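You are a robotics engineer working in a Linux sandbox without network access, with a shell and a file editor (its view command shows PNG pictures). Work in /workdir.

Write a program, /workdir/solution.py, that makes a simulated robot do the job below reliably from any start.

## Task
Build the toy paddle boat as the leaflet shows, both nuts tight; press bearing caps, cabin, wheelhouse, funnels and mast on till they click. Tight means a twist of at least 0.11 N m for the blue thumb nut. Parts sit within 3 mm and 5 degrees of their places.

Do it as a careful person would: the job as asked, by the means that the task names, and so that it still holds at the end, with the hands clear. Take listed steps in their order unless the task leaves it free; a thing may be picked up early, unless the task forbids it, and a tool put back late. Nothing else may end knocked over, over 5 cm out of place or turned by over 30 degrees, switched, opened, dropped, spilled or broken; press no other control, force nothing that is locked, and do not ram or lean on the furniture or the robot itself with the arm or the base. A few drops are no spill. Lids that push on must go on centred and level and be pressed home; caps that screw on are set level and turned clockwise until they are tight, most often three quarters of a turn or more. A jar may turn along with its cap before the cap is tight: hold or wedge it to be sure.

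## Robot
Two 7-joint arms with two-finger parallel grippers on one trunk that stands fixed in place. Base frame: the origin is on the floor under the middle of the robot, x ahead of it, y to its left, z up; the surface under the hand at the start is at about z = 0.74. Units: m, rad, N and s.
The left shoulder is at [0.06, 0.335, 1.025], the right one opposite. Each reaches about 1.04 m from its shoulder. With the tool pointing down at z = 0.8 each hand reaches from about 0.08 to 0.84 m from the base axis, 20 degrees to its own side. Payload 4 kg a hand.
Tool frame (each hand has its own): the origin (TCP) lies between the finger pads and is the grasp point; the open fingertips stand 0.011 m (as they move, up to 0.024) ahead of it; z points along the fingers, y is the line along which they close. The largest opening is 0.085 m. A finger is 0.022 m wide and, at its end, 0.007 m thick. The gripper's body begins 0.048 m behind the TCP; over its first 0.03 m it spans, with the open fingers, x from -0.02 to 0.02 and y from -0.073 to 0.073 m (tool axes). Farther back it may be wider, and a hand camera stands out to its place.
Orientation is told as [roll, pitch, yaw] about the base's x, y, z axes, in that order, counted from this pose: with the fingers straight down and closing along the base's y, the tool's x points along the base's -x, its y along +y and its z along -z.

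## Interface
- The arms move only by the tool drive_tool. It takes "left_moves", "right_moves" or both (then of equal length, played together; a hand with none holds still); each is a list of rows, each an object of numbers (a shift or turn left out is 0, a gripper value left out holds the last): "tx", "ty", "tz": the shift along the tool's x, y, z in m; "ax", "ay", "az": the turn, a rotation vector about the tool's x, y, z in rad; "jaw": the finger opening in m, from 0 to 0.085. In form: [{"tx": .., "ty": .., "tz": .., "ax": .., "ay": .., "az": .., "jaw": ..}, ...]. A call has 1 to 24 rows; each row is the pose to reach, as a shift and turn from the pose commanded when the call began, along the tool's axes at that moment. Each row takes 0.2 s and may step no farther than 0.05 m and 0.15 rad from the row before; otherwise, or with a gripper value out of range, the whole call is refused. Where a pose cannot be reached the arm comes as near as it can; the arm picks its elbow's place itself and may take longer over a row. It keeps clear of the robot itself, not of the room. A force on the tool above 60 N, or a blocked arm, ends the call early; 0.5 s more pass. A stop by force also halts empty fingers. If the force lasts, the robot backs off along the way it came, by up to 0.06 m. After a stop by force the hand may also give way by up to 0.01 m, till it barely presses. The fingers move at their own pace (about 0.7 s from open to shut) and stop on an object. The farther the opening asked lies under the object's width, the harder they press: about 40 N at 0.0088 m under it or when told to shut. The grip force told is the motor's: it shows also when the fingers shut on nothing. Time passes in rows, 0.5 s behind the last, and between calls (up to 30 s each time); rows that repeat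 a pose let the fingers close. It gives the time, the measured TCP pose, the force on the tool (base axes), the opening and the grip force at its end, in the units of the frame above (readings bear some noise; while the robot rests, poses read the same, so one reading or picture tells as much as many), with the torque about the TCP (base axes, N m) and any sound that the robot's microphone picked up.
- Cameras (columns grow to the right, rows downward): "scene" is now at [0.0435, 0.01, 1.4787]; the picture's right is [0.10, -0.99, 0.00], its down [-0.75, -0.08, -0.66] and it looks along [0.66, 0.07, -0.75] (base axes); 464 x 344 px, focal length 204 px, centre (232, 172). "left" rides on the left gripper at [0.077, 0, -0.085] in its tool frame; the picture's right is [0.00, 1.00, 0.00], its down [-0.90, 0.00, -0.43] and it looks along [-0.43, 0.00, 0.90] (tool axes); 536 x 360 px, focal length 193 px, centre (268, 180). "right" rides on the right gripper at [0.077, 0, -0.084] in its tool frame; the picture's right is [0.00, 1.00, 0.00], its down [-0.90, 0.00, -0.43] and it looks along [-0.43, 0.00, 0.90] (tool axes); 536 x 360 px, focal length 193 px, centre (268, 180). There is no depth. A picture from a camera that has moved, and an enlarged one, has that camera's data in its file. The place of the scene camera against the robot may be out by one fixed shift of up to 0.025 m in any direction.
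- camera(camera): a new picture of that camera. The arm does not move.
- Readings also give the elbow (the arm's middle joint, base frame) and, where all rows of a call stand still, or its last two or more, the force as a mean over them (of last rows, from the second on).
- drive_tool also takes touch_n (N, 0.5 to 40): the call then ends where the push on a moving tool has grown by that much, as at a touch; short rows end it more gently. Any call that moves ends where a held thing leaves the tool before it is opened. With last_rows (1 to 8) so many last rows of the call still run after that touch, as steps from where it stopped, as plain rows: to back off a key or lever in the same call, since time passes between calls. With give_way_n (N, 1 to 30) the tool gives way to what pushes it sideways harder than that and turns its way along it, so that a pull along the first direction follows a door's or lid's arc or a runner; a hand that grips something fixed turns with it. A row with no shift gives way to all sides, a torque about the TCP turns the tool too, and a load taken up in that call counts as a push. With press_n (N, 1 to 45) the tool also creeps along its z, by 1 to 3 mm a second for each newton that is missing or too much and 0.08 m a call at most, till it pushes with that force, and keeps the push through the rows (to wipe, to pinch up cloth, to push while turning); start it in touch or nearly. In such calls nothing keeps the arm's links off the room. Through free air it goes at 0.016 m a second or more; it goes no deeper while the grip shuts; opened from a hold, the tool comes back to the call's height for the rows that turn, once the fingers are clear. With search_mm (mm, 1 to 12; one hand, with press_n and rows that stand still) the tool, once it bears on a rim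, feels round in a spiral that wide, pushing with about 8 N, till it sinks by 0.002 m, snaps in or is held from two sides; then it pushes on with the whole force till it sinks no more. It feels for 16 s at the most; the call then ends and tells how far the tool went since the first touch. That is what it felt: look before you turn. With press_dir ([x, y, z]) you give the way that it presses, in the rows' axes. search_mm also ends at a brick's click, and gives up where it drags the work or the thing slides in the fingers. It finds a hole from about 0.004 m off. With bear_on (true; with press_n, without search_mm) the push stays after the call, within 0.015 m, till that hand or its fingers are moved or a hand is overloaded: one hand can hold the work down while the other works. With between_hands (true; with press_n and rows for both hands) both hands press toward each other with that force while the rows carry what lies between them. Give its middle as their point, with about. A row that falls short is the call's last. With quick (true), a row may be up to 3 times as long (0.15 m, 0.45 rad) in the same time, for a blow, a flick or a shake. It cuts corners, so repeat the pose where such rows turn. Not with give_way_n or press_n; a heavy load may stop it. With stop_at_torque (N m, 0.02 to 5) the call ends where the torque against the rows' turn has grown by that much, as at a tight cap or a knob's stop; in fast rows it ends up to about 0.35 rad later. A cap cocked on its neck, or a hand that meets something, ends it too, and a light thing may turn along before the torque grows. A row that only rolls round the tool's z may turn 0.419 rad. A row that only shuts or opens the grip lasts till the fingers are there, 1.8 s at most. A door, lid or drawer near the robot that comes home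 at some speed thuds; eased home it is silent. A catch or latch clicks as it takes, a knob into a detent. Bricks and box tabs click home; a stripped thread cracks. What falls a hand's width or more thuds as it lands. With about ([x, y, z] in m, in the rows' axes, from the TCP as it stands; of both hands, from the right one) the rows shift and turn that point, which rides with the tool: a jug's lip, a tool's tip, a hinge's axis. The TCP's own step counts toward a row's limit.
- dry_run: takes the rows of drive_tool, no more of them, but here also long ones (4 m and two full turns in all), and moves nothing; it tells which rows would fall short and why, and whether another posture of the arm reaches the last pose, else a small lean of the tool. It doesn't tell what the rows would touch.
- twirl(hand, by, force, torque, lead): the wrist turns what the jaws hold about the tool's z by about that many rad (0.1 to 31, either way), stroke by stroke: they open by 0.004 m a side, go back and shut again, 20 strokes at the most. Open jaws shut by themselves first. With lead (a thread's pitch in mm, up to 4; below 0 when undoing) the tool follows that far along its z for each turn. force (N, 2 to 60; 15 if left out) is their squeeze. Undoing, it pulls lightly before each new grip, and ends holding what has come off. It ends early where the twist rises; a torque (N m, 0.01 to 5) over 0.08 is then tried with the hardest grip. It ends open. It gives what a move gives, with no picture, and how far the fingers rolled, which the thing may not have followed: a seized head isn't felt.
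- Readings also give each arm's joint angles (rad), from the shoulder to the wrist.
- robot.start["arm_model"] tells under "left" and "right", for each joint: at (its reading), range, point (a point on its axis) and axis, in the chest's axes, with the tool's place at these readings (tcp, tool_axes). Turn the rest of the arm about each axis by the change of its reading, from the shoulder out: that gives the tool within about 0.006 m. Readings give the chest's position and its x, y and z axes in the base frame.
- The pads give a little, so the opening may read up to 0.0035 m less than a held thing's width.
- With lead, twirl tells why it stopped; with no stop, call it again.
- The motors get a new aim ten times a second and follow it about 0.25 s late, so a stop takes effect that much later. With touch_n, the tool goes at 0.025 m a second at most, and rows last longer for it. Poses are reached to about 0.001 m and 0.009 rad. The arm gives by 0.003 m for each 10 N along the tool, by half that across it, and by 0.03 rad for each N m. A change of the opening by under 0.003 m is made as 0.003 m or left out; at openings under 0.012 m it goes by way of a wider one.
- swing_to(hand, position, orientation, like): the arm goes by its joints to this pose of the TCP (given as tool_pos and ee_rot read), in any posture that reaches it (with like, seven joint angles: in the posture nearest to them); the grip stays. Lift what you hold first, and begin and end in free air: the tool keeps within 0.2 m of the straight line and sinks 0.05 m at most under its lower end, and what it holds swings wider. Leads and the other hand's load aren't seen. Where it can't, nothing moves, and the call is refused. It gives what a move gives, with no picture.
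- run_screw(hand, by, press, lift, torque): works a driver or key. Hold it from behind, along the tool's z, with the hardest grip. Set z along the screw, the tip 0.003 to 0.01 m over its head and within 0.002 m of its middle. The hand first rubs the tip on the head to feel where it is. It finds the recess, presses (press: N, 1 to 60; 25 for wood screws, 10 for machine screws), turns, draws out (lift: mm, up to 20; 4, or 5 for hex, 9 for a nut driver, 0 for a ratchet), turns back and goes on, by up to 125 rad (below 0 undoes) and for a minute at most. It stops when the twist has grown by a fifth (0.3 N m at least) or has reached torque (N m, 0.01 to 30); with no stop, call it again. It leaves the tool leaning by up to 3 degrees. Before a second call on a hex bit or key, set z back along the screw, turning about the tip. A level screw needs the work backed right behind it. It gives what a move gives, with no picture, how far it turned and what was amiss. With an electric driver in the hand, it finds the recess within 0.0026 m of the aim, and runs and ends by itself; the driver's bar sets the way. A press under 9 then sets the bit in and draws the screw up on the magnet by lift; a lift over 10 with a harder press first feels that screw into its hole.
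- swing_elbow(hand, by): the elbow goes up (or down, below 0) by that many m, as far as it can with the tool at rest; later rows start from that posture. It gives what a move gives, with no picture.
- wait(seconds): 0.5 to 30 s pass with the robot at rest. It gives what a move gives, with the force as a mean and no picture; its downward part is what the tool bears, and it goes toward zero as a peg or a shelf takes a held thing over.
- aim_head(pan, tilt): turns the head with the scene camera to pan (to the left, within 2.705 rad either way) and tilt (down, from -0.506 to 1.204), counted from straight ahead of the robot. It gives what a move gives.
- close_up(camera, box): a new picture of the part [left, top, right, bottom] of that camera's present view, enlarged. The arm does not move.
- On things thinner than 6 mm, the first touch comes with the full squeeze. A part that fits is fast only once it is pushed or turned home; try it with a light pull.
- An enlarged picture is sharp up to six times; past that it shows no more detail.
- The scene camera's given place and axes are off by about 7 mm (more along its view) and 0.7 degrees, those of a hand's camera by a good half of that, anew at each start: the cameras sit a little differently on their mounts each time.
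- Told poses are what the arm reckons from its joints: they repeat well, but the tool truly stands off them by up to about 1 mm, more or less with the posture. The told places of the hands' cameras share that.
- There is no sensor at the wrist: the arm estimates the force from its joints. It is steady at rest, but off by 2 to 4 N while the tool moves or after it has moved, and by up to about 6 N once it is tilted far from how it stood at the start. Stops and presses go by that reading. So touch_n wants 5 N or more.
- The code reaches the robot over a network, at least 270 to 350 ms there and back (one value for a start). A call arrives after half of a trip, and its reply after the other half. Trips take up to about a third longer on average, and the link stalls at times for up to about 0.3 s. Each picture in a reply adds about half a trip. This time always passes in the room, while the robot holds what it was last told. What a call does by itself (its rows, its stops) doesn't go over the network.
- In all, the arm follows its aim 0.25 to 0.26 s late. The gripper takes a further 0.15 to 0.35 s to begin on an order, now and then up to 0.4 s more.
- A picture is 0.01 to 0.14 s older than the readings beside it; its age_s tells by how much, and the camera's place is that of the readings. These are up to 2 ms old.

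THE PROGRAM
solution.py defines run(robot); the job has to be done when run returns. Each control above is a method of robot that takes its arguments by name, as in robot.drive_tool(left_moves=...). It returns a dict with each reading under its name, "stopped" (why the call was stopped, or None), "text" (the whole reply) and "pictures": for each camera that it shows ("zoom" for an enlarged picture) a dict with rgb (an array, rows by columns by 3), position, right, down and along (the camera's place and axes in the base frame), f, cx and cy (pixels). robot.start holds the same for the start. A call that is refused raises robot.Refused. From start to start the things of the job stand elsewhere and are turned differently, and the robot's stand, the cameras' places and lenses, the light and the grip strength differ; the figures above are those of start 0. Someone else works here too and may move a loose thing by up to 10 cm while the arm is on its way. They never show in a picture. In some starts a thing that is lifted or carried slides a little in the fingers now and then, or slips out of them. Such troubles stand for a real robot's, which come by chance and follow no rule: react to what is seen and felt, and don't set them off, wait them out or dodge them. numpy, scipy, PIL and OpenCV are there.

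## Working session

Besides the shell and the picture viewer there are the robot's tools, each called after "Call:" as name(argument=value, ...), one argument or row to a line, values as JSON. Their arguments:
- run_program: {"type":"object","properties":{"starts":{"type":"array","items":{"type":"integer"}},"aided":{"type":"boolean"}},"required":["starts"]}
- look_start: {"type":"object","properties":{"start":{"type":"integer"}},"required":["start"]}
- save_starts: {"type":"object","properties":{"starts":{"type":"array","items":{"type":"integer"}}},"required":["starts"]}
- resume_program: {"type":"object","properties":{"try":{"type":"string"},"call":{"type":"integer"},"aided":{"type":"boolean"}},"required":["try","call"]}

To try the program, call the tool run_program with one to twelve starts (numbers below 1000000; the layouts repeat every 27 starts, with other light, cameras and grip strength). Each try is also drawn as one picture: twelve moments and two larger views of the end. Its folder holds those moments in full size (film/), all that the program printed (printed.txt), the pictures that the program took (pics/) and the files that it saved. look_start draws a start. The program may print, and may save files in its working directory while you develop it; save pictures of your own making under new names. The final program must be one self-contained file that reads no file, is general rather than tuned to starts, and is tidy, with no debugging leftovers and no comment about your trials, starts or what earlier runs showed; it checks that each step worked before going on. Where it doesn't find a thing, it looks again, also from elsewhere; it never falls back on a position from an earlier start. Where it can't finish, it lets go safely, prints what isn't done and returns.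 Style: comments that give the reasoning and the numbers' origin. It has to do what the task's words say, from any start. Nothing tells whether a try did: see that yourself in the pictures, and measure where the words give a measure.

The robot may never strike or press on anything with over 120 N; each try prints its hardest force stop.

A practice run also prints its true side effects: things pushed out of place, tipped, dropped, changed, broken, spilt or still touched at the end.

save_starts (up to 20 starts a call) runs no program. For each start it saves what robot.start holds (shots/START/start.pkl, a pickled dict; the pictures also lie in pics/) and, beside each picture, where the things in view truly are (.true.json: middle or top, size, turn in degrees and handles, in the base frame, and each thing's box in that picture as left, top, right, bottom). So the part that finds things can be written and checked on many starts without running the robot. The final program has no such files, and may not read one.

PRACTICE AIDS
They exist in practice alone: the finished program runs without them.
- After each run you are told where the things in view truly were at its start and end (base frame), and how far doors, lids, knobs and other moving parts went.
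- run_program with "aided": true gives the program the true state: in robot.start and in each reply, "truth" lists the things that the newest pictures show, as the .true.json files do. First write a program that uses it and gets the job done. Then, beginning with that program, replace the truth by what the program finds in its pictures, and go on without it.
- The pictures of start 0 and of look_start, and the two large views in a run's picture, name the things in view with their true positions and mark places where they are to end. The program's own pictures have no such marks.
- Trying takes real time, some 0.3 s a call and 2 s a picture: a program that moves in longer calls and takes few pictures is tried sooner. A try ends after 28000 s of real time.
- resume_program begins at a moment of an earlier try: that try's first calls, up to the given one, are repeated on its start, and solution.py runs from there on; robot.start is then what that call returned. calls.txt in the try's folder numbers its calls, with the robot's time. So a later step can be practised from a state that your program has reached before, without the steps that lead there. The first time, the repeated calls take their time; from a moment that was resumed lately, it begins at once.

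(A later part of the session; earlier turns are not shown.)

```bash
cd /workdir && ls -la . src dev tools && wc -l src/* && cat src/10_geometry.py src/20_parts.py
```

```text
.:
total 128
drwxr-xr-x 11 agent agent  4096 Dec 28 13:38 .
drwxr-xr-x 22 root  root   4096 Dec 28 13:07 ..
drwxr-xr-x  2 agent agent  4096 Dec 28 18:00 __pycache__
drwxr-xr-x  2 agent agent  4096 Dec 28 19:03 dev
drwxr-xr-x  2 agent agent  4096 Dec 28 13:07 pics
drwxr-xr-x 54 agent agent  4096 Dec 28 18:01 runs
drwxr-xr-x 22 agent agent  4096 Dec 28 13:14 shots
-rw-r--r--  1 agent agent 83885 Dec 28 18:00 solution.py
drwxr-xr-x  2 agent agent  4096 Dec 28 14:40 src
drwxr-xr-x  3 agent agent  4096 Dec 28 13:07 start0
drwxr-xr-x  2 agent agent  4096 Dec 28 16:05 tools
drwxr-xr-x  3 agent agent  4096 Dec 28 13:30 view

dev:
total 116
drwxr-xr-x  2 agent agent  4096 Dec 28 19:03 .
drwxr-xr-x 11 agent agent  4096 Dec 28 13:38 ..
-rw-r--r--  1 agent agent  2384 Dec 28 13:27 ba.py
-rw-r--r--  1 agent agent   885 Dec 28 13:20 e1.py
-rw-r--r--  1 agent agent  2052 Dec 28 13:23 e2.py
-rw-r--r--  1 agent agent  1283 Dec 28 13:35 e3.py
-rw-r--r--  1 agent agent   753 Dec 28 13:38 e4.py
-rw-r--r--  1 agent agent   706 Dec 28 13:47 e5.py
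-rw-r--r--  1 agent agent   493 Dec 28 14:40 e6.py
-rw-r--r--  1 agent agent  1110 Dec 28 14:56 e7.py
-rw-r--r--  1 agent agent  1228 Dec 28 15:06 e8.py
-rw-r--r--  1 agent agent  3793 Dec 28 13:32 fingfit.py
-rw-r--r--  1 agent agent   482 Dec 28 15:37 full.py
-rw-r--r--  1 agent agent 12624 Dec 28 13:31 geo.pkl
-rw-r--r--  1 agent agent  4881 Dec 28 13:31 geofit.py
-rw-r--r--  1 agent agent  3861 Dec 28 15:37 harness.py
-rw-r--r--  1 agent agent   840 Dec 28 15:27 lay.py
-rw-r--r--  1 agent agent  3537 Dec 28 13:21 lib0.py
-rw-r--r--  1 agent agent  5550 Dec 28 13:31 models.py
-rw-r--r--  1 agent agent  2277 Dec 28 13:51 off.py
-rw-r--r--  1 agent agent  1438 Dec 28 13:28 ortho.py
-rw-r--r--  1 agent agent  1254 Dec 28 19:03 tcal.py
-rw-r--r--  1 agent agent  1210 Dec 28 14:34 tfind.py
-rw-r--r--  1 agent agent  1416 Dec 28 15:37 tplan.py

src:
total 100
drwxr-xr-x  2 agent agent  4096 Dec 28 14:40 .
drwxr-xr-x 11 agent agent  4096 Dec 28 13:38 ..
-rw-r--r--  1 agent agent  9081 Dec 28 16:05 10_geometry.py
-rw-r--r--  1 agent agent  7673 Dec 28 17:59 20_parts.py
-rw-r--r--  1 agent agent  9321 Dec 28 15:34 30_vision.py
-rw-r--r--  1 agent agent 12823 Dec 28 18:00 40_find.py
-rw-r--r--  1 agent agent  8553 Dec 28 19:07 50_hand.py
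-rw-r--r--  1 agent agent  7899 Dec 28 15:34 60_plan.py
-rw-r--r--  1 agent agent 24548 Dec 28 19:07 70_build.py

tools:
total 40
drwxr-xr-x  2 agent agent 4096 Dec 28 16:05 .
drwxr-xr-x 11 agent agent 4096 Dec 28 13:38 ..
-rw-r--r--  1 agent agent  496 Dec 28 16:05 ed.py
-rwxr-xr-x  1 agent agent  170 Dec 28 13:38 mk.sh
-rwxr-xr-x  1 agent agent   63 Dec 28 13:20 mk0.sh
-rw-r--r--  1 agent agent  478 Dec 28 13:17 montage.py
-rw-r--r--  1 agent agent  364 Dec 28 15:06 nut.py
-rwxr-xr-x  1 agent agent  256 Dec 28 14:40 res.sh
-rw-r--r--  1 agent agent 1011 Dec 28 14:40 shots.py
-rw-r--r--  1 agent agent 1688 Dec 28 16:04 slides.py
  206 src/10_geometry.py
  162 src/20_parts.py
  184 src/30_vision.py
  240 src/40_find.py
  171 src/50_hand.py
  146 src/60_plan.py
  463 src/70_build.py
 1572 total
from collections import namedtuple
from copy import copy
from functools import cached_property
from itertools import product

import cv2
import numpy as np
from scipy.ndimage import gaussian_filter1d
from scipy.spatial import cKDTree
from scipy.spatial.transform import Rotation

UP = np.array([0.0, 0.0, 1.0])


# ---------------------------------------------------------------- poses

def pose(at=(0, 0, 0), turn=(0, 0, 0)):
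    """A 4 x 4 pose from a place and a rotation vector."""
    T = np.eye(4)
    T[:3, :3] = Rotation.from_rotvec(turn).as_matrix()
    T[:3, 3] = at
    return T


def flat(x=0.0, y=0.0, z=0.0, yaw=0.0):
    """An upright pose."""
    return pose((x, y, z), (0, 0, yaw))


def inv(T):
    out = np.eye(4)
    out[:3, :3] = T[:3, :3].T
    out[:3, 3] = -T[:3, :3].T @ T[:3, 3]
    return out


def apply(T, points):
    return np.asarray(points, float) @ T[:3, :3].T + T[:3, 3]


def turn_of(T):
    return Rotation.from_matrix(T[:3, :3]).as_rotvec()


def yaw_of(T):
    return np.arctan2(T[1, 0], T[0, 0])


def wrap(angle):
    return (angle + np.pi) % (2 * np.pi) - np.pi


def norm(v):
    return np.linalg.norm(v, axis=-1)


def unit(v):
    v = np.asarray(v, float)
    return v / np.maximum(norm(v), 1e-12)[..., None]


def shifted(T, by):
    """The pose T moved by a vector in base axes."""
    return pose(by) @ T


# ---------------------------------------------------------------- shapes

def rectangle(length, width, x=0.0, y=0.0):
    return np.array([[-1, -1], [1, -1], [1, 1], [-1, 1]]) * [length / 2, width / 2] + [x, y]


class Shape:
    """What a camera and a gripper need to know of a rigid thing.

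    edges:  rows of point, tangent, the normals of the two faces that meet there, and whether
            they meet in a crease (if not, the edge shows only as an outline)
    skin:   rows of point, normal and paint, spread over the surface
    solids: convex pieces, as rows of planes, which hide what lies behind them
    """

    def __init__(self, spacing=1.5):
        self.edges, self.skin, self.solids = np.zeros((0, 13)), np.zeros((0, 7)), []
        self.edge_step, self.skin_step = spacing, 2 * spacing

    @cached_property
    def cloud(self):
        """Points all over the finished shape, to keep the hand clear of."""
        return np.vstack([self.edges[:, :3], self.skin[:, :3]])

    def _edge(self, points, tangent, first, second, crease):
        rows = [np.broadcast_to(a, points.shape) for a in (points, tangent, first, second)]
        self.edges = np.vstack([self.edges, np.column_stack(rows + [np.full(len(points), float(crease))])])

    def _line(self, a, b, first, second, crease=True):
        count = max(1, round(norm(b - a) / self.edge_step + 0.013))
        self._edge(a + np.outer((np.arange(count) + 0.5) / count, b - a), unit(b - a), first, second, crease)

    def _skin(self, points, normals, paint):
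        rows = np.column_stack([points, np.broadcast_to(normals, points.shape), np.full(len(points), paint)])
        self.skin = np.vstack([self.skin, rows])

    def _spread(self, low, high):
        count = max(1, round((high - low) / self.skin_step))
        return low + (high - low) * (np.arange(count) + 0.5) / count

    def solid(self, outline, low, high):
        """A convex piece over a counter-clockwise outline that only hides things."""
        outline = np.asarray(outline, float)
        side = unit(np.roll(outline, -1, 0) - outline) @ [[0, -1], [1, 0]]
        planes = np.column_stack([side, np.zeros(len(side)), (side * outline).sum(1)])
        self.solids.append(np.vstack([planes, [0, 0, 1, high], [0, 0, -1, -low]]))
        return self

    def wall(self, outline, low, high, paint, inward=False, rounded=False):
        """The upright faces along an outline, facing out of it or into it; a rounded top has no crease."""
        corners = np.column_stack([outline, np.zeros(len(outline))])
        along = np.roll(corners, -1, 0) - corners
        facing = np.cross(unit(along), UP) * (-1 if inward else 1)
        for k, (a, d, n) in enumerate(zip(corners, along, facing)):
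            self._line(a + high * UP, a + d + high * UP, n, UP, not rounded)
            self._line(a + low * UP, a + d + low * UP, n, -UP)
            self._line(a + low * UP, a + high * UP, n, facing[k - 1], n @ facing[k - 1] < 0.5)
            s, z = np.meshgrid(self._spread(0, norm(d)), self._spread(low, high))
            self._skin(a + np.outer(s, unit(d)) + np.outer(z, UP), n, paint)
        return self

    def face(self, outline, z, paint, normal=UP):
        outline = np.asarray(outline, np.float32)
        (x0, y0), (x1, y1) = outline.min(0), outline.max(0)
        inside = [(x, y, z) for x in self._spread(x0, x1) for y in self._spread(y0, y1)
                  if cv2.pointPolygonTest(outline, (float(x), float(y)), False) > 0]
        self._skin(np.array(inside), normal, paint)
        return self

    def prism(self, outline, low, high, paint, rounded=False):
        self.wall(outline, low, high, paint, rounded=rounded).solid(outline, low, high)
        return self.face(outline, high, paint).face(outline, low, paint, -UP)

    def turned(self, profile, paint, x=0.0, y=0.0, solid=True):
        """A body of revolution; the profile's (radius, height) pairs run up its outside."""
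        profile = np.asarray(profile, float)
        step = np.diff(profile, axis=0)
        facing = unit(step) @ [[0, -1], [1, 0]]
        count = 8 * int(np.clip(round(profile[:, 0].max() / 2 + 0.013), 3, 10))
        angle = (np.arange(count) + 0.5) * 2 * np.pi / count

        def spin(r, z, angles=angle):
            return np.column_stack([r * np.cos(angles), r * np.sin(angles), np.full(len(angles), z)])

        for k in range(1, len(profile) - 1):
            self._edge(spin(*profile[k]) + [x, y, 0], spin(1, 0, angle + np.pi / 2), spin(*facing[k - 1]),
                       spin(*facing[k]), facing[k - 1] @ facing[k] < 0.85)
        for start, d, n in zip(profile, step, facing):
            for r, z in start + np.outer(self._spread(0, norm(d)), unit(d)):
                around = np.linspace(0, 2 * np.pi, max(3, round(2 * np.pi * r / self.skin_step)), False)
                self._skin(spin(r, z, around) + [x, y, 0], spin(*n, around), paint)
            if abs(d[1]) > 1.2:
                lines = max(1, round(norm(d) / self.edge_step + 0.013))
                for r, z in start + np.outer((np.arange(lines) + 0.5) / lines, d):
                    self._edge(spin(r, z) + [x, y, 0], spin(*unit(d)), spin(*n, angle - np.pi / count),
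                               spin(*n, angle + np.pi / count), False)
            if solid and d[1] > 0:
                sides = spin(*n, np.arange(16) * np.pi / 8)
                planes = np.column_stack([sides, n @ start * 0.985 + 0.015 * n[1] * start[1] + sides @ [x, y, 0]])
                self.solids.append(np.vstack([planes, [0, 0, 1, start[1] + d[1]], [0, 0, -1, -start[1]]]))
        return self

    def peg(self, radius, low, high, paint, x=0.0, y=0.0, chamfer=0.0):
        top = [(radius, high - chamfer), (radius - chamfer, high)] if chamfer else [(radius, high)]
        return self.turned([(0, low), (radius, low)] + top + [(0, high)], paint, x, y)

    def add(self, other, T=np.eye(4), solids_only=False):
        """Take in another shape that stands at pose T."""
        R, at = T[:3, :3], T[:3, 3]
        self.solids += [np.column_stack([s[:, :3] @ R.T, s[:, 3] + s[:, :3] @ R.T @ at]) for s in other.solids]
        if not solids_only:
            edges, skin = other.edges.copy(), other.skin.copy()
            edges[:, :12] = (edges[:, :12].reshape(-1, 3) @ R.T).reshape(-1, 12)
            skin[:, :6] = (skin[:, :6].reshape(-1, 3) @ R.T).reshape(-1, 6)
            edges[:, :3] += at
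            skin[:, :3] += at
            self.edges, self.skin = np.vstack([self.edges, edges]), np.vstack([self.skin, skin])
        return self

    def hides(self, points, eye, margin=-0.15):
        """Which points lie behind this shape, grown by margin, as seen from eye."""
        if not self.solids or not len(points):
            return np.zeros(len(points), bool)
        planes = np.vstack(self.solids).astype(np.float32)
        first = np.cumsum([0] + [len(s) for s in self.solids[:-1]])
        out = points.astype(np.float32) @ planes[:, :3].T - planes[:, 3] - np.float32(margin)
        rate = (eye - points).astype(np.float32) @ planes[:, :3].T
        rate[np.abs(rate) < 1e-6] = 1e-6
        t = -out / rate
        enter = np.maximum.reduceat(np.where(rate < 0, t, 0), first, axis=1)
        leave = np.minimum.reduceat(np.where(rate > 0, t, 1), first, axis=1)
        return (np.maximum(enter, 0) < np.minimum(leave, 1)).any(1)

    def edges_seen(self, eye):
        """Indices of the edge rows that show from eye."""
        e = self.edges
        view = eye - e[:, :3]
        first, second = (view * e[:, 6:9]).sum(1) > 0, (view * e[:, 9:12]).sum(1) > 0
        rows = np.flatnonzero((first != second) | (first & second & (e[:, 12] > 0)))
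        return rows[~self.hides(e[rows, :3], eye)]


# ---------------------------------------------------------------- the kit

# All sizes of the kit were measured in enlarged pictures from three sides. A part's origin is
# the middle of its underside and its x points to the bow; the hull shares the deck's origin.
PAINTS = RED, ORANGE, YELLOW, CREAM, WHITE, BLUE, BLACK, GREEN, PURPLE, STEEL, ANY = range(11)

PLAN = np.array([(-104.5, -48), (50.5, -48), (70.6, -42), (88.5, -27), (104.5, 0),
                 (88.5, 27), (70.6, 42), (50.5, 48), (-104.5, 48)])
RIM, FLOOR, DECK_TOP, CABIN_TOP = 38.0, 4.0, 3.7, 34.0
STUDS = (36.7, -89.7)
AXLE_X, ARM_Y = -141.95, 35.0
BLOCK_X = -33.6


def hull_shape():
    side = unit(np.roll(PLAN, -1, 0) - PLAN) @ [[0, -1], [1, 0]]
    before = np.roll(side, 1, 0)
    inner = PLAN - 2.9 * (side + before) / (1 + (side * before).sum(1))[:, None]
    s = Shape().wall(PLAN, 0, RIM, RED).wall(inner, FLOOR, RIM, RED, inward=True)
    s.solid(PLAN, 0, FLOOR).face(inner, FLOOR, RED)
    for k in range(len(PLAN)):
        s.solid([PLAN[k - 1], PLAN[k], inner[k], inner[k - 1]], 0, RIM)
    for x in STUDS:
        s.peg(6, FLOOR, RIM, RED, x).peg(3, RIM, 53.9, WHITE, x, chamfer=0.6)
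    s.wall(rectangle(43.2, 37.2, -45.5), FLOOR, 10.9, RED, inward=True)
    s.wall(rectangle(47.8, 41.8, -45.5), FLOOR, 10.9, RED)
    for sign in (-1, 1):
        s.turned([(14.7, FLOOR), (14.7, 9.9), (12.5, 9.9), (12.5, FLOOR)], RED, 4.6, 22 * sign, solid=False)
        y = ARM_Y * sign
        for a, b in ((-159.5, AXLE_X - 3.75), (AXLE_X + 3.75, -104.5)):
            s.prism(rectangle(b - a, 11.8, (a + b) / 2, y), 14.4, 37.8, RED)
        s.solid(rectangle(9.5, 12.2, AXLE_X, y), 14.4, 28)
        for x in (AXLE_X - 10, AXLE_X + 10):
            s.peg(2.15, 37.8, 43.2, RED, x, y)
    return s


def deck_shape():
    s = Shape().prism(PLAN, 0, DECK_TOP, CREAM).prism(rectangle(61.9, 45.9, BLOCK_X), DECK_TOP, 13.6, CREAM)
    for x in STUDS:
        s.turned([(4.5, DECK_TOP), (3.5, DECK_TOP), (3.5, 2.7)], ANY, x, solid=False)
    for y in (-31, 31):
        s.peg(3.9, DECK_TOP, 11.8, CREAM, 15.5, y, chamfer=0.8)
    return s.peg(7, DECK_TOP, 14.5, CREAM, 72.7, chamfer=0.8)


def wheel_shape():
    """The wheel lying on its rims; the paddles only hide things, for they may stand at any angle."""
    half = Shape().peg(26.9, 21.5, 24.2, YELLOW).peg(7, 24.2, 27.3, YELLOW).peg(3, 27.3, 39.7, WHITE)
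    core = Shape().peg(21, 0, 21.5, YELLOW)
    core.solids = Shape().peg(26, 0, 21.5, YELLOW).solids
    core.edges = core.edges[:0]
    half.add(core)
    return Shape().add(half, pose((0, 0, 26.6), (np.pi / 2, 0, 0))).add(half, pose((0, 0, 26.6), (-np.pi / 2, 0, 0)))


def cabin_shape():
    s = Shape().prism(rectangle(67.9, 51.9), 0, CABIN_TOP, WHITE)
    s.prism(rectangle(13.6, 15.6, 17), CABIN_TOP, 42, WHITE)
    porthole = Shape().turned([(4.9, -0.1), (4.9, 0.1), (0, 0.1)], ANY, solid=False)
    for sign in (-1, 1):
        s.peg(5.95, CABIN_TOP, 43, WHITE, -21.2, 14.1 * sign, chamfer=0.8)
        for x in (-20.3, -0.2, 19.9):
            s.add(porthole, pose((x, 25.95 * sign, 17.9), (-sign * np.pi / 2, 0, 0)))
    return s


def wheelhouse_shape():
    s = Shape().prism(rectangle(25.9, 32), 0, 24.8, BLUE).prism(rectangle(31.9, 37.9, 1), 24.8, 27, WHITE)
    return s.peg(3, 27, 35, WHITE, -3, chamfer=0.6)


def sailor_shape(paint):
    s = Shape().turned([(0, 0), (8.7, 0), (8.7, 10.5), (8, 18.6), (3.9, 21.4)], paint)
    s.turned([(3.9, 21.4), (6.9, 26.1), (6.9, 31.3)], ANY)
    return s.turned([(6.9, 31.3), (8, 31.3), (8, 34.3), (0, 35.5)], WHITE)


def ring_shape():
    s = Shape().turned([(9.4, 0), (14, 0), (17, 3), (17, 6.9), (14, 9.9), (9.4, 9.9), (7.5, 8), (7.5, 1.9),
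                        (9.4, 0)], ORANGE, solid=False)
    for angle in np.arange(12) * np.pi / 6:
        s.add(Shape().solid(rectangle(6, 7, 11.5), 0, 9), flat(0, 0, 0, angle))
    return s


def funnel_shape():
    s = Shape().turned([(0, 0), (9.4, 0), (9.4, 30)], RED)
    return s.turned([(9.4, 30), (10.4, 30), (10.4, 37.9), (6.3, 37.9), (6.3, 36.9)], BLACK)


def mast_shape():
    s = Shape().turned([(0, 0), (9.1, 0), (9.1, 8.5), (3.85, 12.6), (3.85, 38.7)], YELLOW)
    return s.turned([(3.85, 38.7), (6, 41.8), (6, 44.8), (4, 46.9), (0, 46.9)], GREEN)


SHAPES = {
    "hull": hull_shape(),
    "weight": Shape().turned([(0, 0), (11, 0), (12, 1), (12, 19), (11, 20), (0, 20)], STEEL),
    "float": Shape().prism(rectangle(41.4, 35.5), 0.3, 27.6, ORANGE),
    "wheel": wheel_shape(),
    "cap": Shape().prism(rectangle(29.5, 11.25), 0.37, 11.63, BLACK, rounded=True),
    "deck": deck_shape(),
    "nut": Shape().turned([(0, 0), (10.7, 0), (10.7, 12.7), (9.6, 16.7), (0, 18)], BLUE),
    "purple sailor": sailor_shape(PURPLE),
    "green sailor": sailor_shape(GREEN),
    "ring": ring_shape(),
    "cabin": cabin_shape(),
    "wheelhouse": wheelhouse_shape(),
    "funnel": funnel_shape(),
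    "mast": mast_shape(),
}

# The leaflet is an A3 sheet that leans back by 0.48 rad; its origin is the middle of its foot.
LEAFLET = Shape(6).add(Shape(6).prism(rectangle(300, 420, 150), -1, 0, ANY), pose(turn=(0, 0.48 - np.pi / 2, 0)))


# ---------------------------------------------------------------- the gripper

def tip_ahead(width):
    """How far the fingertips stand ahead of the TCP: they swing on a 36.9 x 43.6 mm link."""
    return 10.9 + np.sqrt(36.9 ** 2 + 43.6 ** 2 - (36.9 - (85.4 - width) / 2) ** 2) - 43.6


def pads_shape(width):
    """The finger pads in the tool frame: 22 x 37.5 mm with round tips, rubber on a grey plate."""
    angle = np.linspace(0, np.pi / 2, 5)
    corner = np.column_stack([6.2 + 4.8 * np.cos(angle), 4.8 * np.sin(angle) - 4.8])
    outline = np.vstack([[(-11, -37.45), (11, -37.45)], corner, corner[::-1] * [-1, 1]])
    pad = Shape().wall(outline, -1.55, 0, BLACK).wall(outline, -6.6, -1.55, ANY).solid(outline, -6.6, 0)
    pad.solid(rectangle(27, 40, 0, -61.5), -14, -1)
    T = pose((0, width / 2 + 0.05, tip_ahead(width)), (np.pi / 2, 0, 0))
    return Shape().add(pad, T).add(pad, flat(0, 0, 0, np.pi) @ T)


def gripper_boxes(width):
    """Boxes (low corner, high corner) in the tool frame that hold the whole hand."""
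    y, z = width / 2, tip_ahead(width)
    finger = [((-11, y, z - 38), (11, y + 7, z - 3)),           # pad
              ((-9, y, z - 3), (9, y + 7, z)),                  # its round tip
              ((-8, y + 7, z - 38), (8, y + 13, z - 7)),        # bracket
              ((-14, y, z - 56), (14, y + 18, z - 37)),         # knuckle
              ((-14, y + 18, z - 58), (14, y + 32, z - 42)),    # end of the outer link
              ((-20, 0, -100), (20, 73, z - 56))]               # links
    boxes = finger + [((x0, -y1, z0), (x1, -y0, z1)) for (x0, y0, z0), (x1, y1, z1) in finger]
    boxes += [((-20, -40, -80), (20, 40, -48)),                 # palm
              ((-42, -45, -135), (42, 45, -75)),                # body
              ((-50, -52, -330), (75, 52, -130)),               # wrist
              ((56, -24, -125), (108, 24, -70))]                # camera
    return np.array(boxes, float)


def gripper_shape(width):
    """The hand as its own camera sees it, as something that hides the view."""
    s, y, z = Shape(), width / 2, tip_ahead(width)
    for low, high in gripper_boxes(width)[:4]:
        s.solid(rectangle(*(high - low)[:2], *((high + low) / 2)[:2]), low[2], high[2])
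    links = [(-58, 4), (z - 46, y + 1), (z - 47, y + 31), (z - 58, y + 33), (-75, 60), (-100, 60), (-100, 4)]
    s.add(Shape().solid(cv2.convexHull(np.float32(links))[:, 0], -19, 19), pose(turn=(0, -np.pi / 2, 0)))
    return Shape().add(s).add(s, flat(yaw=np.pi)).solid(rectangle(40, 60), -100, -53)
```

```bash
cd /workdir && cat src/30_vision.py src/40_find.py
```

```text
# ---------------------------------------------------------------- pictures

class Picture:
    """A hand camera's picture with the camera's pose and the hand that blocks part of it."""

    def __init__(self, data, camera, tool, width, table_tint=None):
        self.rgb = data["rgb"].astype(np.float32)
        self.f, self.centre = data["f"], np.array([data["cx"], data["cy"]]) - 0.5
        self.size = np.array(self.rgb.shape[1::-1])
        self.camera, self.eye = camera, camera[:3, 3]
        self.tool, self.width = tool, width
        self.hand = Shape().add(gripper_shape(width), tool)
        self.table_tint = table_tint
        self._slopes = {}

    @cached_property
    def paints(self):
        return paint_map(self)

    def project(self, points):
        q = (points - self.eye) @ self.camera[:3, :3]
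        return q[..., :2] / np.maximum(q[..., 2:], 1.0) * self.f + self.centre

    def on_level(self, pixels, z):
        """Where the rays through these pixels meet the level z."""
        q = (np.asarray(pixels, float) - self.centre) / self.f
        rays = np.concatenate([q, np.ones_like(q[..., :1])], -1) @ self.camera[:3, :3].T
        return self.eye + rays * (z - self.eye[2]) / np.minimum(rays[..., 2:], -1e-3)

    def inside(self, pixels, border=3):
        return ((pixels >= border) & (pixels < self.size - 1 - border)).all(-1)

    def scale(self, point):
        """Pixels to the millimetre at a point."""
        return self.f / max((point - self.eye) @ self.camera[:3, 2], 1.0)

    def flow(self, points):
        """How the pixels of these points move as the points do (n x 2 x 3)."""
        q = (points - self.eye) @ self.camera[:3, :3]
        R = self.camera[:3, :3].T
        return (R[:2] - (q[:, :2] / q[:, 2:])[:, :, None] * R[2]) * (self.f / q[:, 2])[:, None, None]

    def edges(self, shape, T, blockers=None, border=3):
        """The edge points of a shape at pose T that show here, their pixels and their normals."""
        rows = shape.edges[shape.edges_seen(apply(inv(T), self.eye))]
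        points = apply(T, rows[:, :3])
        keep = self.inside(self.project(points), border)
        for other in blockers if blockers is not None else [self.hand]:
            keep[keep] = ~other.hides(points[keep], self.eye, margin=0.6)
        points, tangents = points[keep], rows[keep, 3:6] @ T[:3, :3].T
        along = np.einsum("nij,nj->ni", self.flow(points), tangents)
        keep = norm(along) > 0.25 * norm(self.flow(points)[:, 0])     # not edges seen end-on
        return points[keep], self.project(points[keep]), unit(along[keep]) @ [[0, 1], [-1, 0]]

    def slopes(self, blur):
        """The colour gradient's products xx, xy, yy, scaled so that a step reads as its height."""
        blur = round(max(blur, 0.8), 1)
        if blur not in self._slopes:
            soft = cv2.GaussianBlur(self.rgb, (0, 0), blur)
            gx, gy = (cv2.Sobel(soft, -1, *d, scale=blur * 2.5 / 8) for d in ((1, 0), (0, 1)))
            self._slopes[blur] = np.dstack([(gx * gx).sum(2), (gx * gy).sum(2), (gy * gy).sum(2)])
        return self._slopes[blur]

    def edge_score(self, pixels, normals, blur):
        """0 to 1: how clearly the picture has an edge of the right direction at each pixel."""
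        index = np.clip(np.rint(pixels).astype(int), 0, self.size - 1)
        xx, xy, yy = np.moveaxis(self.slopes(blur)[index[..., 1], index[..., 0]], -1, 0)
        nx, ny = normals.T.astype(np.float32)
        across = xx * (nx * nx) + xy * (2 * nx * ny) + yy * (ny * ny)
        step = np.maximum(np.sqrt(np.maximum(across, 0)) - np.sqrt(np.maximum(xx + yy - across, 0)), 0)
        return step / (step + 25) * self.inside(pixels, 0)

    def profiles(self, pixels, normals, reach):
        """Edges along each normal: the offsets tried, and each peak's strength and exact offset."""
        offsets = np.arange(-np.ceil(reach), np.ceil(reach) + 0.1, 0.5)
        line = pixels[:, None] + offsets[:, None] * normals[:, None]
        sideways = (normals @ [[0, 1], [-1, 0]])[:, None]
        colours = sum(cv2.remap(self.rgb, (line + k * sideways).astype(np.float32), None, cv2.INTER_LINEAR,
                                borderMode=cv2.BORDER_REPLICATE) for k in (-1.5, 0, 1.5)) / 3
        slope = 2 * norm(gaussian_filter1d(colours, 1.6, axis=1, order=1, mode="nearest"))
        before, here, after = slope[:, :-2], slope[:, 1:-1], slope[:, 2:]
        fine = 0.25 * (before - after) / np.minimum(before - 2 * here + after, -1e-6)
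        return here * ((here > before) & (here >= after)), offsets[1:-1] + np.clip(fine, -0.5, 0.5)


class Guess:
    """A pose and its covariance: shifts (mm) of the pose's origin, then turns (rad), in base axes."""

    def __init__(self, T, spread, axes=np.eye(3)):
        self.T = T
        spread = np.asarray(spread, float)
        both = np.kron(np.eye(2), axes)
        self.cov = both @ (np.diag(spread ** 2) if spread.ndim == 1 else spread) @ both.T
        self.support = 0.0

    @property
    def at(self):
        return self.T[:3, 3]

    def moved(self, step):
        T = pose(turn=step[3:]) @ self.T
        T[:3, 3] = self.at + step[:3]
        return T


def hunt(shape, poses, shifts, picture, blockers=None, step=1.0):
    """Of these poses, each moved by each shift, the one that suits the picture's edges best."""
    best = (-1.0, poses[0])
    blur = 0.6 * step * picture.scale(poses[0][:3, 3])
    for T in poses:
        points, _, normals = picture.edges(shape, T, blockers)
        if len(points) < 12:
            continue
        every = max(1, len(points) // 150)
        pixels = picture.project(points[::every] + shifts[:, None])
        scores = picture.edge_score(pixels, normals[::every], blur).mean(1)
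        best = max(best, (scores.max(), shifted(T, shifts[scores.argmax()])), key=lambda b: b[0])
    return best[1]


def grid(*axes):
    """All shifts within (reach, step) along x, y and, if given, z."""
    axes = list(axes) + [(0, 1)] * (3 - len(axes))
    spans = [np.arange(-np.floor(r / s), np.floor(r / s) + 1) * s for r, s in axes]
    return np.stack(np.meshgrid(*spans), -1).reshape(-1, 3)


def align(views, guess, start, capture):
    """Pull the edges of (shape, picture, blockers) views onto the pictures' edges.

    The search narrows from capture (mm) to about a pixel. Returns the step from the guess, the
    information that the pictures gave and the share of edge points that found their edge.
    """
    step = np.r_[start[:3, 3] - guess.at, turn_of(start @ inv(guess.T))]
    prior = np.linalg.inv(guess.cov)
    for narrow in (1.0, 0.5, 0.0):
        T, lines = guess.moved(step), []
        for shape, picture, blockers in views:
            points, pixels, normals = picture.edges(shape, T, blockers)
            if len(points) < 12:
                continue
            width = max(1.5, capture * narrow * picture.scale(points.mean(0)))
            push = np.einsum("ni,nij->nj", normals, picture.flow(points))
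            jacobian = np.hstack([push, np.cross(points - T[:3, 3], push)])
            lines.append((jacobian, width) + picture.profiles(pixels, normals, 3 * width + 1))
        if not lines:
            return step, np.zeros((6, 6)), 0.0
        here = step.copy()
        for tighten in (1.0, 1.0, 0.8, 0.65, 0.5):
            information, pull, found = np.zeros((6, 6)), np.zeros(6), []
            for jacobian, width, strength, offsets in lines:
                off = offsets - (jacobian @ (step - here))[:, None]
                sigma = max(1.2, width * tighten)
                pick = (np.arange(len(off)), (strength ** 0.7 * np.exp(-0.5 * (off / sigma) ** 2)).argmax(1))
                clear = strength[pick] ** 2 / (strength[pick] ** 2 + 6 ** 2)     # 6 levels/px: well over the grain
                weight = clear / (1 + (off[pick] / (0.6 * sigma)) ** 2) / 1.5 ** 2
                information += jacobian.T @ (jacobian * weight[:, None])
                pull += jacobian.T @ (weight * off[pick])
                found.append((np.abs(off[pick]) < 1.3) & (strength[pick] > 3.5))
            step = step + np.linalg.solve(information + prior, pull - prior @ step)
    return step, information, np.concatenate(found).mean()


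def refine(shape, guess, picture, blockers=None, start=None, capture=0.8):
    """A better guess of a shape's pose from one more picture."""
    points = picture.edges(shape, guess.T, blockers)[0]
    if len(points) < 12:
        return Guess(guess.T, guess.cov)
    # The camera's pose is good to 0.12 mm and 1 mrad. Distance shows only as size, and an
    # outline is good to some 0.04 mm a side, so small things tell their distance poorly.
    ray = points.mean(0) - picture.eye
    size = 3 * points.std(0).max()
    noise = np.diag([0.12 ** 2] * 3 + [0.001 ** 2] * 3)
    noise[:3, :3] += np.outer(ray, ray) * (0.08 / size) ** 2
    loose = Guess(guess.T, guess.cov + noise)
    step, information, support = align([(shape, picture, blockers)], loose, guess.T if start is None else start,
                                       capture)
    gain = guess.cov @ np.linalg.inv(loose.cov)
    known = np.linalg.solve(np.eye(6) + information @ noise, information)
    better = Guess(guess.moved(gain @ step), np.linalg.inv(np.linalg.inv(guess.cov) + known))
    better.support = support
    return better


# ---------------------------------------------------------------- finding things

TABLE_Z = 740.0
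WORK_AREA = np.array([[515, -560], [1090, 660]])     # the table's top as far as a part can be

# How many there are; the paint that gives it away, with that patch's height and size; the turn
# after which it looks the same again (0: round); and its rank: a piece of a large thing can pass
# for a small thing, so where two claim one place the lower rank wins.
Kind = namedtuple("Kind", "count paint height size period rank")
KINDS = {
    "hull": Kind(1, RED, 20, 110, 2 * np.pi, 0),
    "deck": Kind(1, CREAM, 6, 110, 2 * np.pi, 1),
    "wheel": Kind(1, YELLOW, 40, 50, np.pi, 2),
    "cabin": Kind(1, WHITE, 30, 55, 2 * np.pi, 2),
    "float": Kind(1, ORANGE, 22, 40, np.pi, 3),
    "ring": Kind(1, ORANGE, 8, 45, 0, 3),
    "wheelhouse": Kind(1, WHITE, 27, 32, 2 * np.pi, 3),
    "funnel": Kind(2, BLACK, 35, 24, 0, 4),
    "nut": Kind(2, BLUE, 12, 20, 0, 4),
    "mast": Kind(1, YELLOW, 10, 16, 0, 4),
    "purple sailor": Kind(1, PURPLE, 12, 12, 0, 4),
    "green sailor": Kind(1, GREEN, 12, 12, 0, 4),
    "cap": Kind(2, BLACK, 9, 18, np.pi, 4),
    "weight": Kind(2, STEEL, 20, 24, 0, 5),
}


def paint_map(picture):
    """The paint of each pixel (ANY where it is none of the kit's).

    Light and colour cast are taken out by comparing with the table, which fills most of a
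    view. The limits lie midway between the hues and strengths measured on the parts.
    """
    logs = np.log(cv2.GaussianBlur(picture.rgb, (0, 0), 0.8) + 8)
    tint = logs[..., ::2] - logs[..., 1:2]
    pixels = np.stack(np.meshgrid(*(np.arange(2, n, 5) for n in picture.size)), -1).reshape(-1, 2)
    ground = picture.on_level(pixels, TABLE_Z)
    keep = ((ground[:, :2] > WORK_AREA[0]) & (ground[:, :2] < WORK_AREA[1])).all(1)
    keep[keep] = ~picture.hand.hides(ground[keep], picture.eye)
    u, v = pixels[keep if keep.sum() > 50 else slice(None)].T
    table = picture.table_tint if picture.table_tint is not None else np.median(tint[v, u], 0)
    for radius in (0.15, 0.08, 0.06):
        near = norm(tint[v, u] - table) < radius
        if near.sum() > 30:
            table = tint[v, u][near].mean(0)
    picture.table_tint = table
    level = np.median(logs[v, u][near] if near.sum() > 30 else logs[v, u], 0)
    a, b = np.moveaxis(tint - table, -1, 0)
    hue, strength, bright = np.degrees(np.arctan2(b, a)), np.hypot(a, b), (logs - level).max(2)
    paints = np.full(hue.shape, ANY, np.uint8)
    paints[(strength < 0.18) & (bright > min(0.17, np.log(258) - level.min() - 0.02))] = WHITE
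    paints[(strength < 0.35) & (bright < -0.5)] = BLACK
    paints[(hue > -80) & (hue < -35) & (strength > 0.17) & (bright > -0.25)] = CREAM
    for paint, low, high, least in ((RED, -27, 15, 0.45), (ORANGE, -69, -27, 0.5), (YELLOW, -100, -69, 0.45),
                                    (GREEN, -170, -105, 0.22), (BLUE, 105, 165, 0.24), (PURPLE, 30, 90, 0.22)):
        paints[(hue > low) & (hue < high) & (strength > least)] = paint
    return paints


def spots(picture, paint, height, size):
    """Where on the table something of this paint and size may stand, likeliest first."""
    if paint == STEEL:      # it mirrors the room and has no colour: go by the round edge of its top
        corners = picture.on_level(picture.size * np.array([[0, 0], [0, 1], [1, 0], [1, 1]]), TABLE_Z + height)
        low = np.maximum(corners[:, :2].min(0), WORK_AREA[0])
        high = np.minimum(corners[:, :2].max(0), WORK_AREA[1])
        if (high - low).min() < size:
            return np.zeros((0, 3))
        ground = np.stack(np.meshgrid(*map(np.arange, low, high), [TABLE_Z + height]), -1)[:, :, 0]
        above = cv2.remap(picture.rgb, picture.project(ground).astype(np.float32), None, cv2.INTER_LINEAR)
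        gx, gy = (cv2.Sobel(cv2.GaussianBlur(above, (0, 0), 1), -1, *d) / 3 for d in ((1, 0), (0, 1)))
        heat = 0
        for angle in np.arange(24) * np.pi / 12:
            c, s = np.cos(angle), np.sin(angle)
            step = np.maximum(norm(gx * c + gy * s) - norm(gx * s - gy * c), 0)
            heat += np.roll(step / (step + 25) / 24, np.rint(-11.5 * np.array([s, c])).astype(int), (0, 1))
        span, least = size, 0.25
    else:
        span = size * picture.f / (picture.eye[2] - TABLE_Z - height)
        heat, least = cv2.GaussianBlur((picture.paints == paint).astype(np.float32), (0, 0), 0.3 * span), 0.2
    window = np.ones((int(span / 2) | 1,) * 2, np.uint8)
    v, u = np.nonzero((heat > least) & (heat == cv2.dilate(heat, window)))
    order = np.argsort(-heat[v, u])
    v, u = v[order], u[order]
    places = ground[v, u] if paint == STEEL else picture.on_level(np.column_stack([u, v]), TABLE_Z + height)
    kept = []
    for place in places[((places[:, :2] > WORK_AREA[0]) & (places[:, :2] < WORK_AREA[1])).all(1)]:
        if all(norm(place - other) > size / 2 for other in kept):
            kept.append(place)
    return np.array(kept).reshape(-1, 3)


def likeness(shape, paint, T, picture, blockers):
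    """How well a picture bears out a shape at pose T, by its edges and its paints: 0 to 1.

    None if too little of it, or of the paint that gives it away, would show here to tell.
    """
    eye = apply(inv(T), picture.eye)
    _, pixels, normals = picture.edges(shape, T, blockers)
    if len(pixels) < 0.55 * len(shape.edges_seen(eye)):
        return None
    scores = picture.edge_score(pixels, normals, 0.5 * picture.scale(T[:3, 3]))
    # A real thing has edges all round; a shadow or a corner of something else has a weak side.
    around = np.argsort(np.arctan2(*(pixels - pixels.mean(0)).T))
    score = (scores.mean() + min(scores[side].mean() for side in np.array_split(around, 5))) / 2
    skin = shape.skin[shape.skin[:, 6] != ANY]
    skin = skin[::1 + len(skin) // 1500]
    facing = (unit(eye - skin[:, :3]) * skin[:, 3:6]).sum(1)
    points = apply(T, skin[:, :3])
    shown = (facing > 0.3) & picture.inside(picture.project(points))
    shown[shown] = ~shape.hides(skin[shown, :3], eye)
    for other in blockers:
        shown[shown] = ~other.hides(points[shown], picture.eye)
    u, v = np.rint(picture.project(points[shown])).astype(int).T
    wanted, seen, facing = skin[shown, 6], picture.paints[v, u], facing[shown]
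    if facing[wanted == paint].sum() < 4:       # under 36 mm2
        return None
    # Pale paints in the shade look like the table, and steel looks like whatever it mirrors.
    right = (seen == wanted) | (np.isin(wanted, (WHITE, CREAM, STEEL)) & np.isin(seen, (WHITE, CREAM, ANY)))
    for each in np.unique(wanted):
        weight = facing * (wanted == each)
        if each == paint or weight.sum() > 0.25 * facing.sum():
            score *= min(1.0, (right * weight).sum() / weight.sum() / 0.6) ** 2
    return score


def settle(shape, period, T, picture, blockers, reach, any_heading=False):
    """The pose on the table, within reach of T, that suits the picture best."""
    radius = norm(shape.edges[:, :2]).max()
    step = max(1.2, radius / 22, 0.8 / picture.scale(T[:3, 3]))
    if period and any_heading:
        poses = [T @ flat(yaw=turn) for turn in np.linspace(0, period, int(period * radius / (2.5 * step)), False)]
        T = hunt(shape, poses, grid((reach, 1.5 * step), (reach, 1.5 * step)), picture, blockers, 1.5 * step)
        reach = 2 * step
    poses = [T @ flat(yaw=k * step / radius) for k in (range(-2, 3) if period else [0])]
    T = hunt(shape, poses, grid((reach, step), (reach, step)), picture, blockers, step)
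    guess = Guess(T, [3, 3, 0.3, 1e-4, 1e-4, 0.08 if period else 1e-4])
    return guess.moved(align([(shape, picture, blockers)], guess, T, step)[0])


def find_leaflet(pictures):
    """The leaflet's pose, from its long straight edges in wide pictures of the table's far side."""
    best = (-1.0, None)
    shifts = grid((150, 6), (260, 6))
    for yaw in np.arange(-0.6, 0.61, 0.03):
        T, scores = flat(940, 50, TABLE_Z, yaw), 0
        for picture in pictures:
            points, _, normals = picture.edges(LEAFLET, T)
            scores += picture.edge_score(picture.project(points + shifts[:, None]), normals, 1.5).sum(1)
        best = max(best, (scores.max(), shifted(T, shifts[scores.argmax()])), key=lambda b: b[0])
    return best[1]


class Thing:
    """Something that stands on the table."""

    def __init__(self, kind, shape, T, score=1.0):
        self.kind, self.shape, self.T, self.score = kind, shape, T, score

    @property
    def at(self):
        return self.T[:3, 3]

    @property
    def points(self):
        return apply(self.T, self.shape.cloud)

    @property
    def body(self):
        return Shape().add(self.shape, self.T, solids_only=True)

    def overlaps(self, other):
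        outlines = (cv2.convexHull(t.points[:, :2].astype(np.float32)) for t in (self, other))
        return cv2.intersectConvexConvex(*outlines)[0] > 25


class Table:
    """All that has been seen on the table. The boat counts as one thing, the hull."""
    SURE = 0.23     # parts score 0.4 to 0.7, dull steel down to 0.25, the bare table under 0.1

    def __init__(self, leaflet):
        self.leaflet = Thing("leaflet", LEAFLET, leaflet)
        self.things = []
        self.shapes = dict(SHAPES)
        self.left = {kind: KINDS[kind].count for kind in KINDS}

    def of_kind(self, kind):
        """The things of a kind that are still to be fitted, as far as they have been found."""
        return sorted((t for t in self.things if t.kind == kind), key=lambda t: -t.score)[:self.left[kind]]

    def points(self, but=None):
        """Points all over the things, and one far off so that there always is one."""
        return np.vstack([t.points for t in self.things if t is not but] + [(0, 0, TABLE_Z)])

    def blockers(self, picture, near, things):
        """What may stand between the camera and a place."""
        around = [t.body for t in things if norm(t.at - near) < 120 + norm(t.shape.cloud).max()]
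        return [picture.hand, self.leaflet.body] + around

    def mark(self, kind):
        """The paint that gives a kind away, with that patch's height and size."""
        if kind == "hull" and not self.left["deck"]:
            return CREAM, RIM, KINDS[kind].size
        return KINDS[kind].paint, KINDS[kind].height, KINDS[kind].size

    def judge(self, thing, picture, reach, any_heading=False):
        """The thing as this picture shows it near its place, or None if the picture can't tell."""
        if not picture.inside(picture.project(thing.points)).any():
            return None
        blockers = self.blockers(picture, thing.at, [t for t in self.things if t is not thing and not t.overlaps(thing)])
        T = settle(thing.shape, KINDS[thing.kind].period, thing.T, picture, blockers, reach, any_heading)
        score = likeness(thing.shape, self.mark(thing.kind)[0], T, picture, blockers)
        return None if score is None else Thing(thing.kind, thing.shape, T, score)

    def update(self, picture, kinds=KINDS):
        """Drop what the picture no longer shows, then explain whatever else it does show."""
        for thing in list(self.things):
            seen = self.judge(thing, picture, 4) if thing.kind in kinds else None
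            if seen and seen.score < 0.7 * self.SURE:
                self.things.remove(thing)
            elif seen and seen.score > 0.9 * thing.score:
                thing.T, thing.score = seen.T, seen.score
        for kind in (k for k in KINDS if k in kinds and self.left[k]):
            paint, height, size = self.mark(kind)
            places = spots(picture, paint, height, size)
            known = [t.body for t in self.things if t.kind == kind or KINDS[t.kind].rank < KINDS[kind].rank]
            for blocker in [picture.hand, self.leaflet.body] + known:
                places = places[~blocker.hides(places, picture.eye, margin=2.0)]
            for thing in self.of_kind(kind):    # a ring doesn't hide its own middle
                places = places[norm(places[:, :2] - thing.at[:2]) > size / 4]
            for x, y, _ in places[:5]:
                seen = self.judge(Thing(kind, self.shapes[kind], flat(x, y, TABLE_Z)), picture, 8 + size / 4, True)
                if seen and seen.score > self.SURE and not seen.overlaps(self.leaflet):
                    rivals = [t for t in self.things if t.overlaps(seen)]
                    if all((KINDS[kind].rank, -seen.score) < (KINDS[t.kind].rank, -t.score) for t in rivals):
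                        self.things = [t for t in self.things if t not in rivals] + [seen]
        for kind in KINDS:      # more than the kit has: the clearly weaker ones are shadows
            least = 0.8 * min((t.score for t in self.of_kind(kind)), default=np.inf)
            self.things = [t for t in self.things if t.kind != kind or t.score >= least]
```

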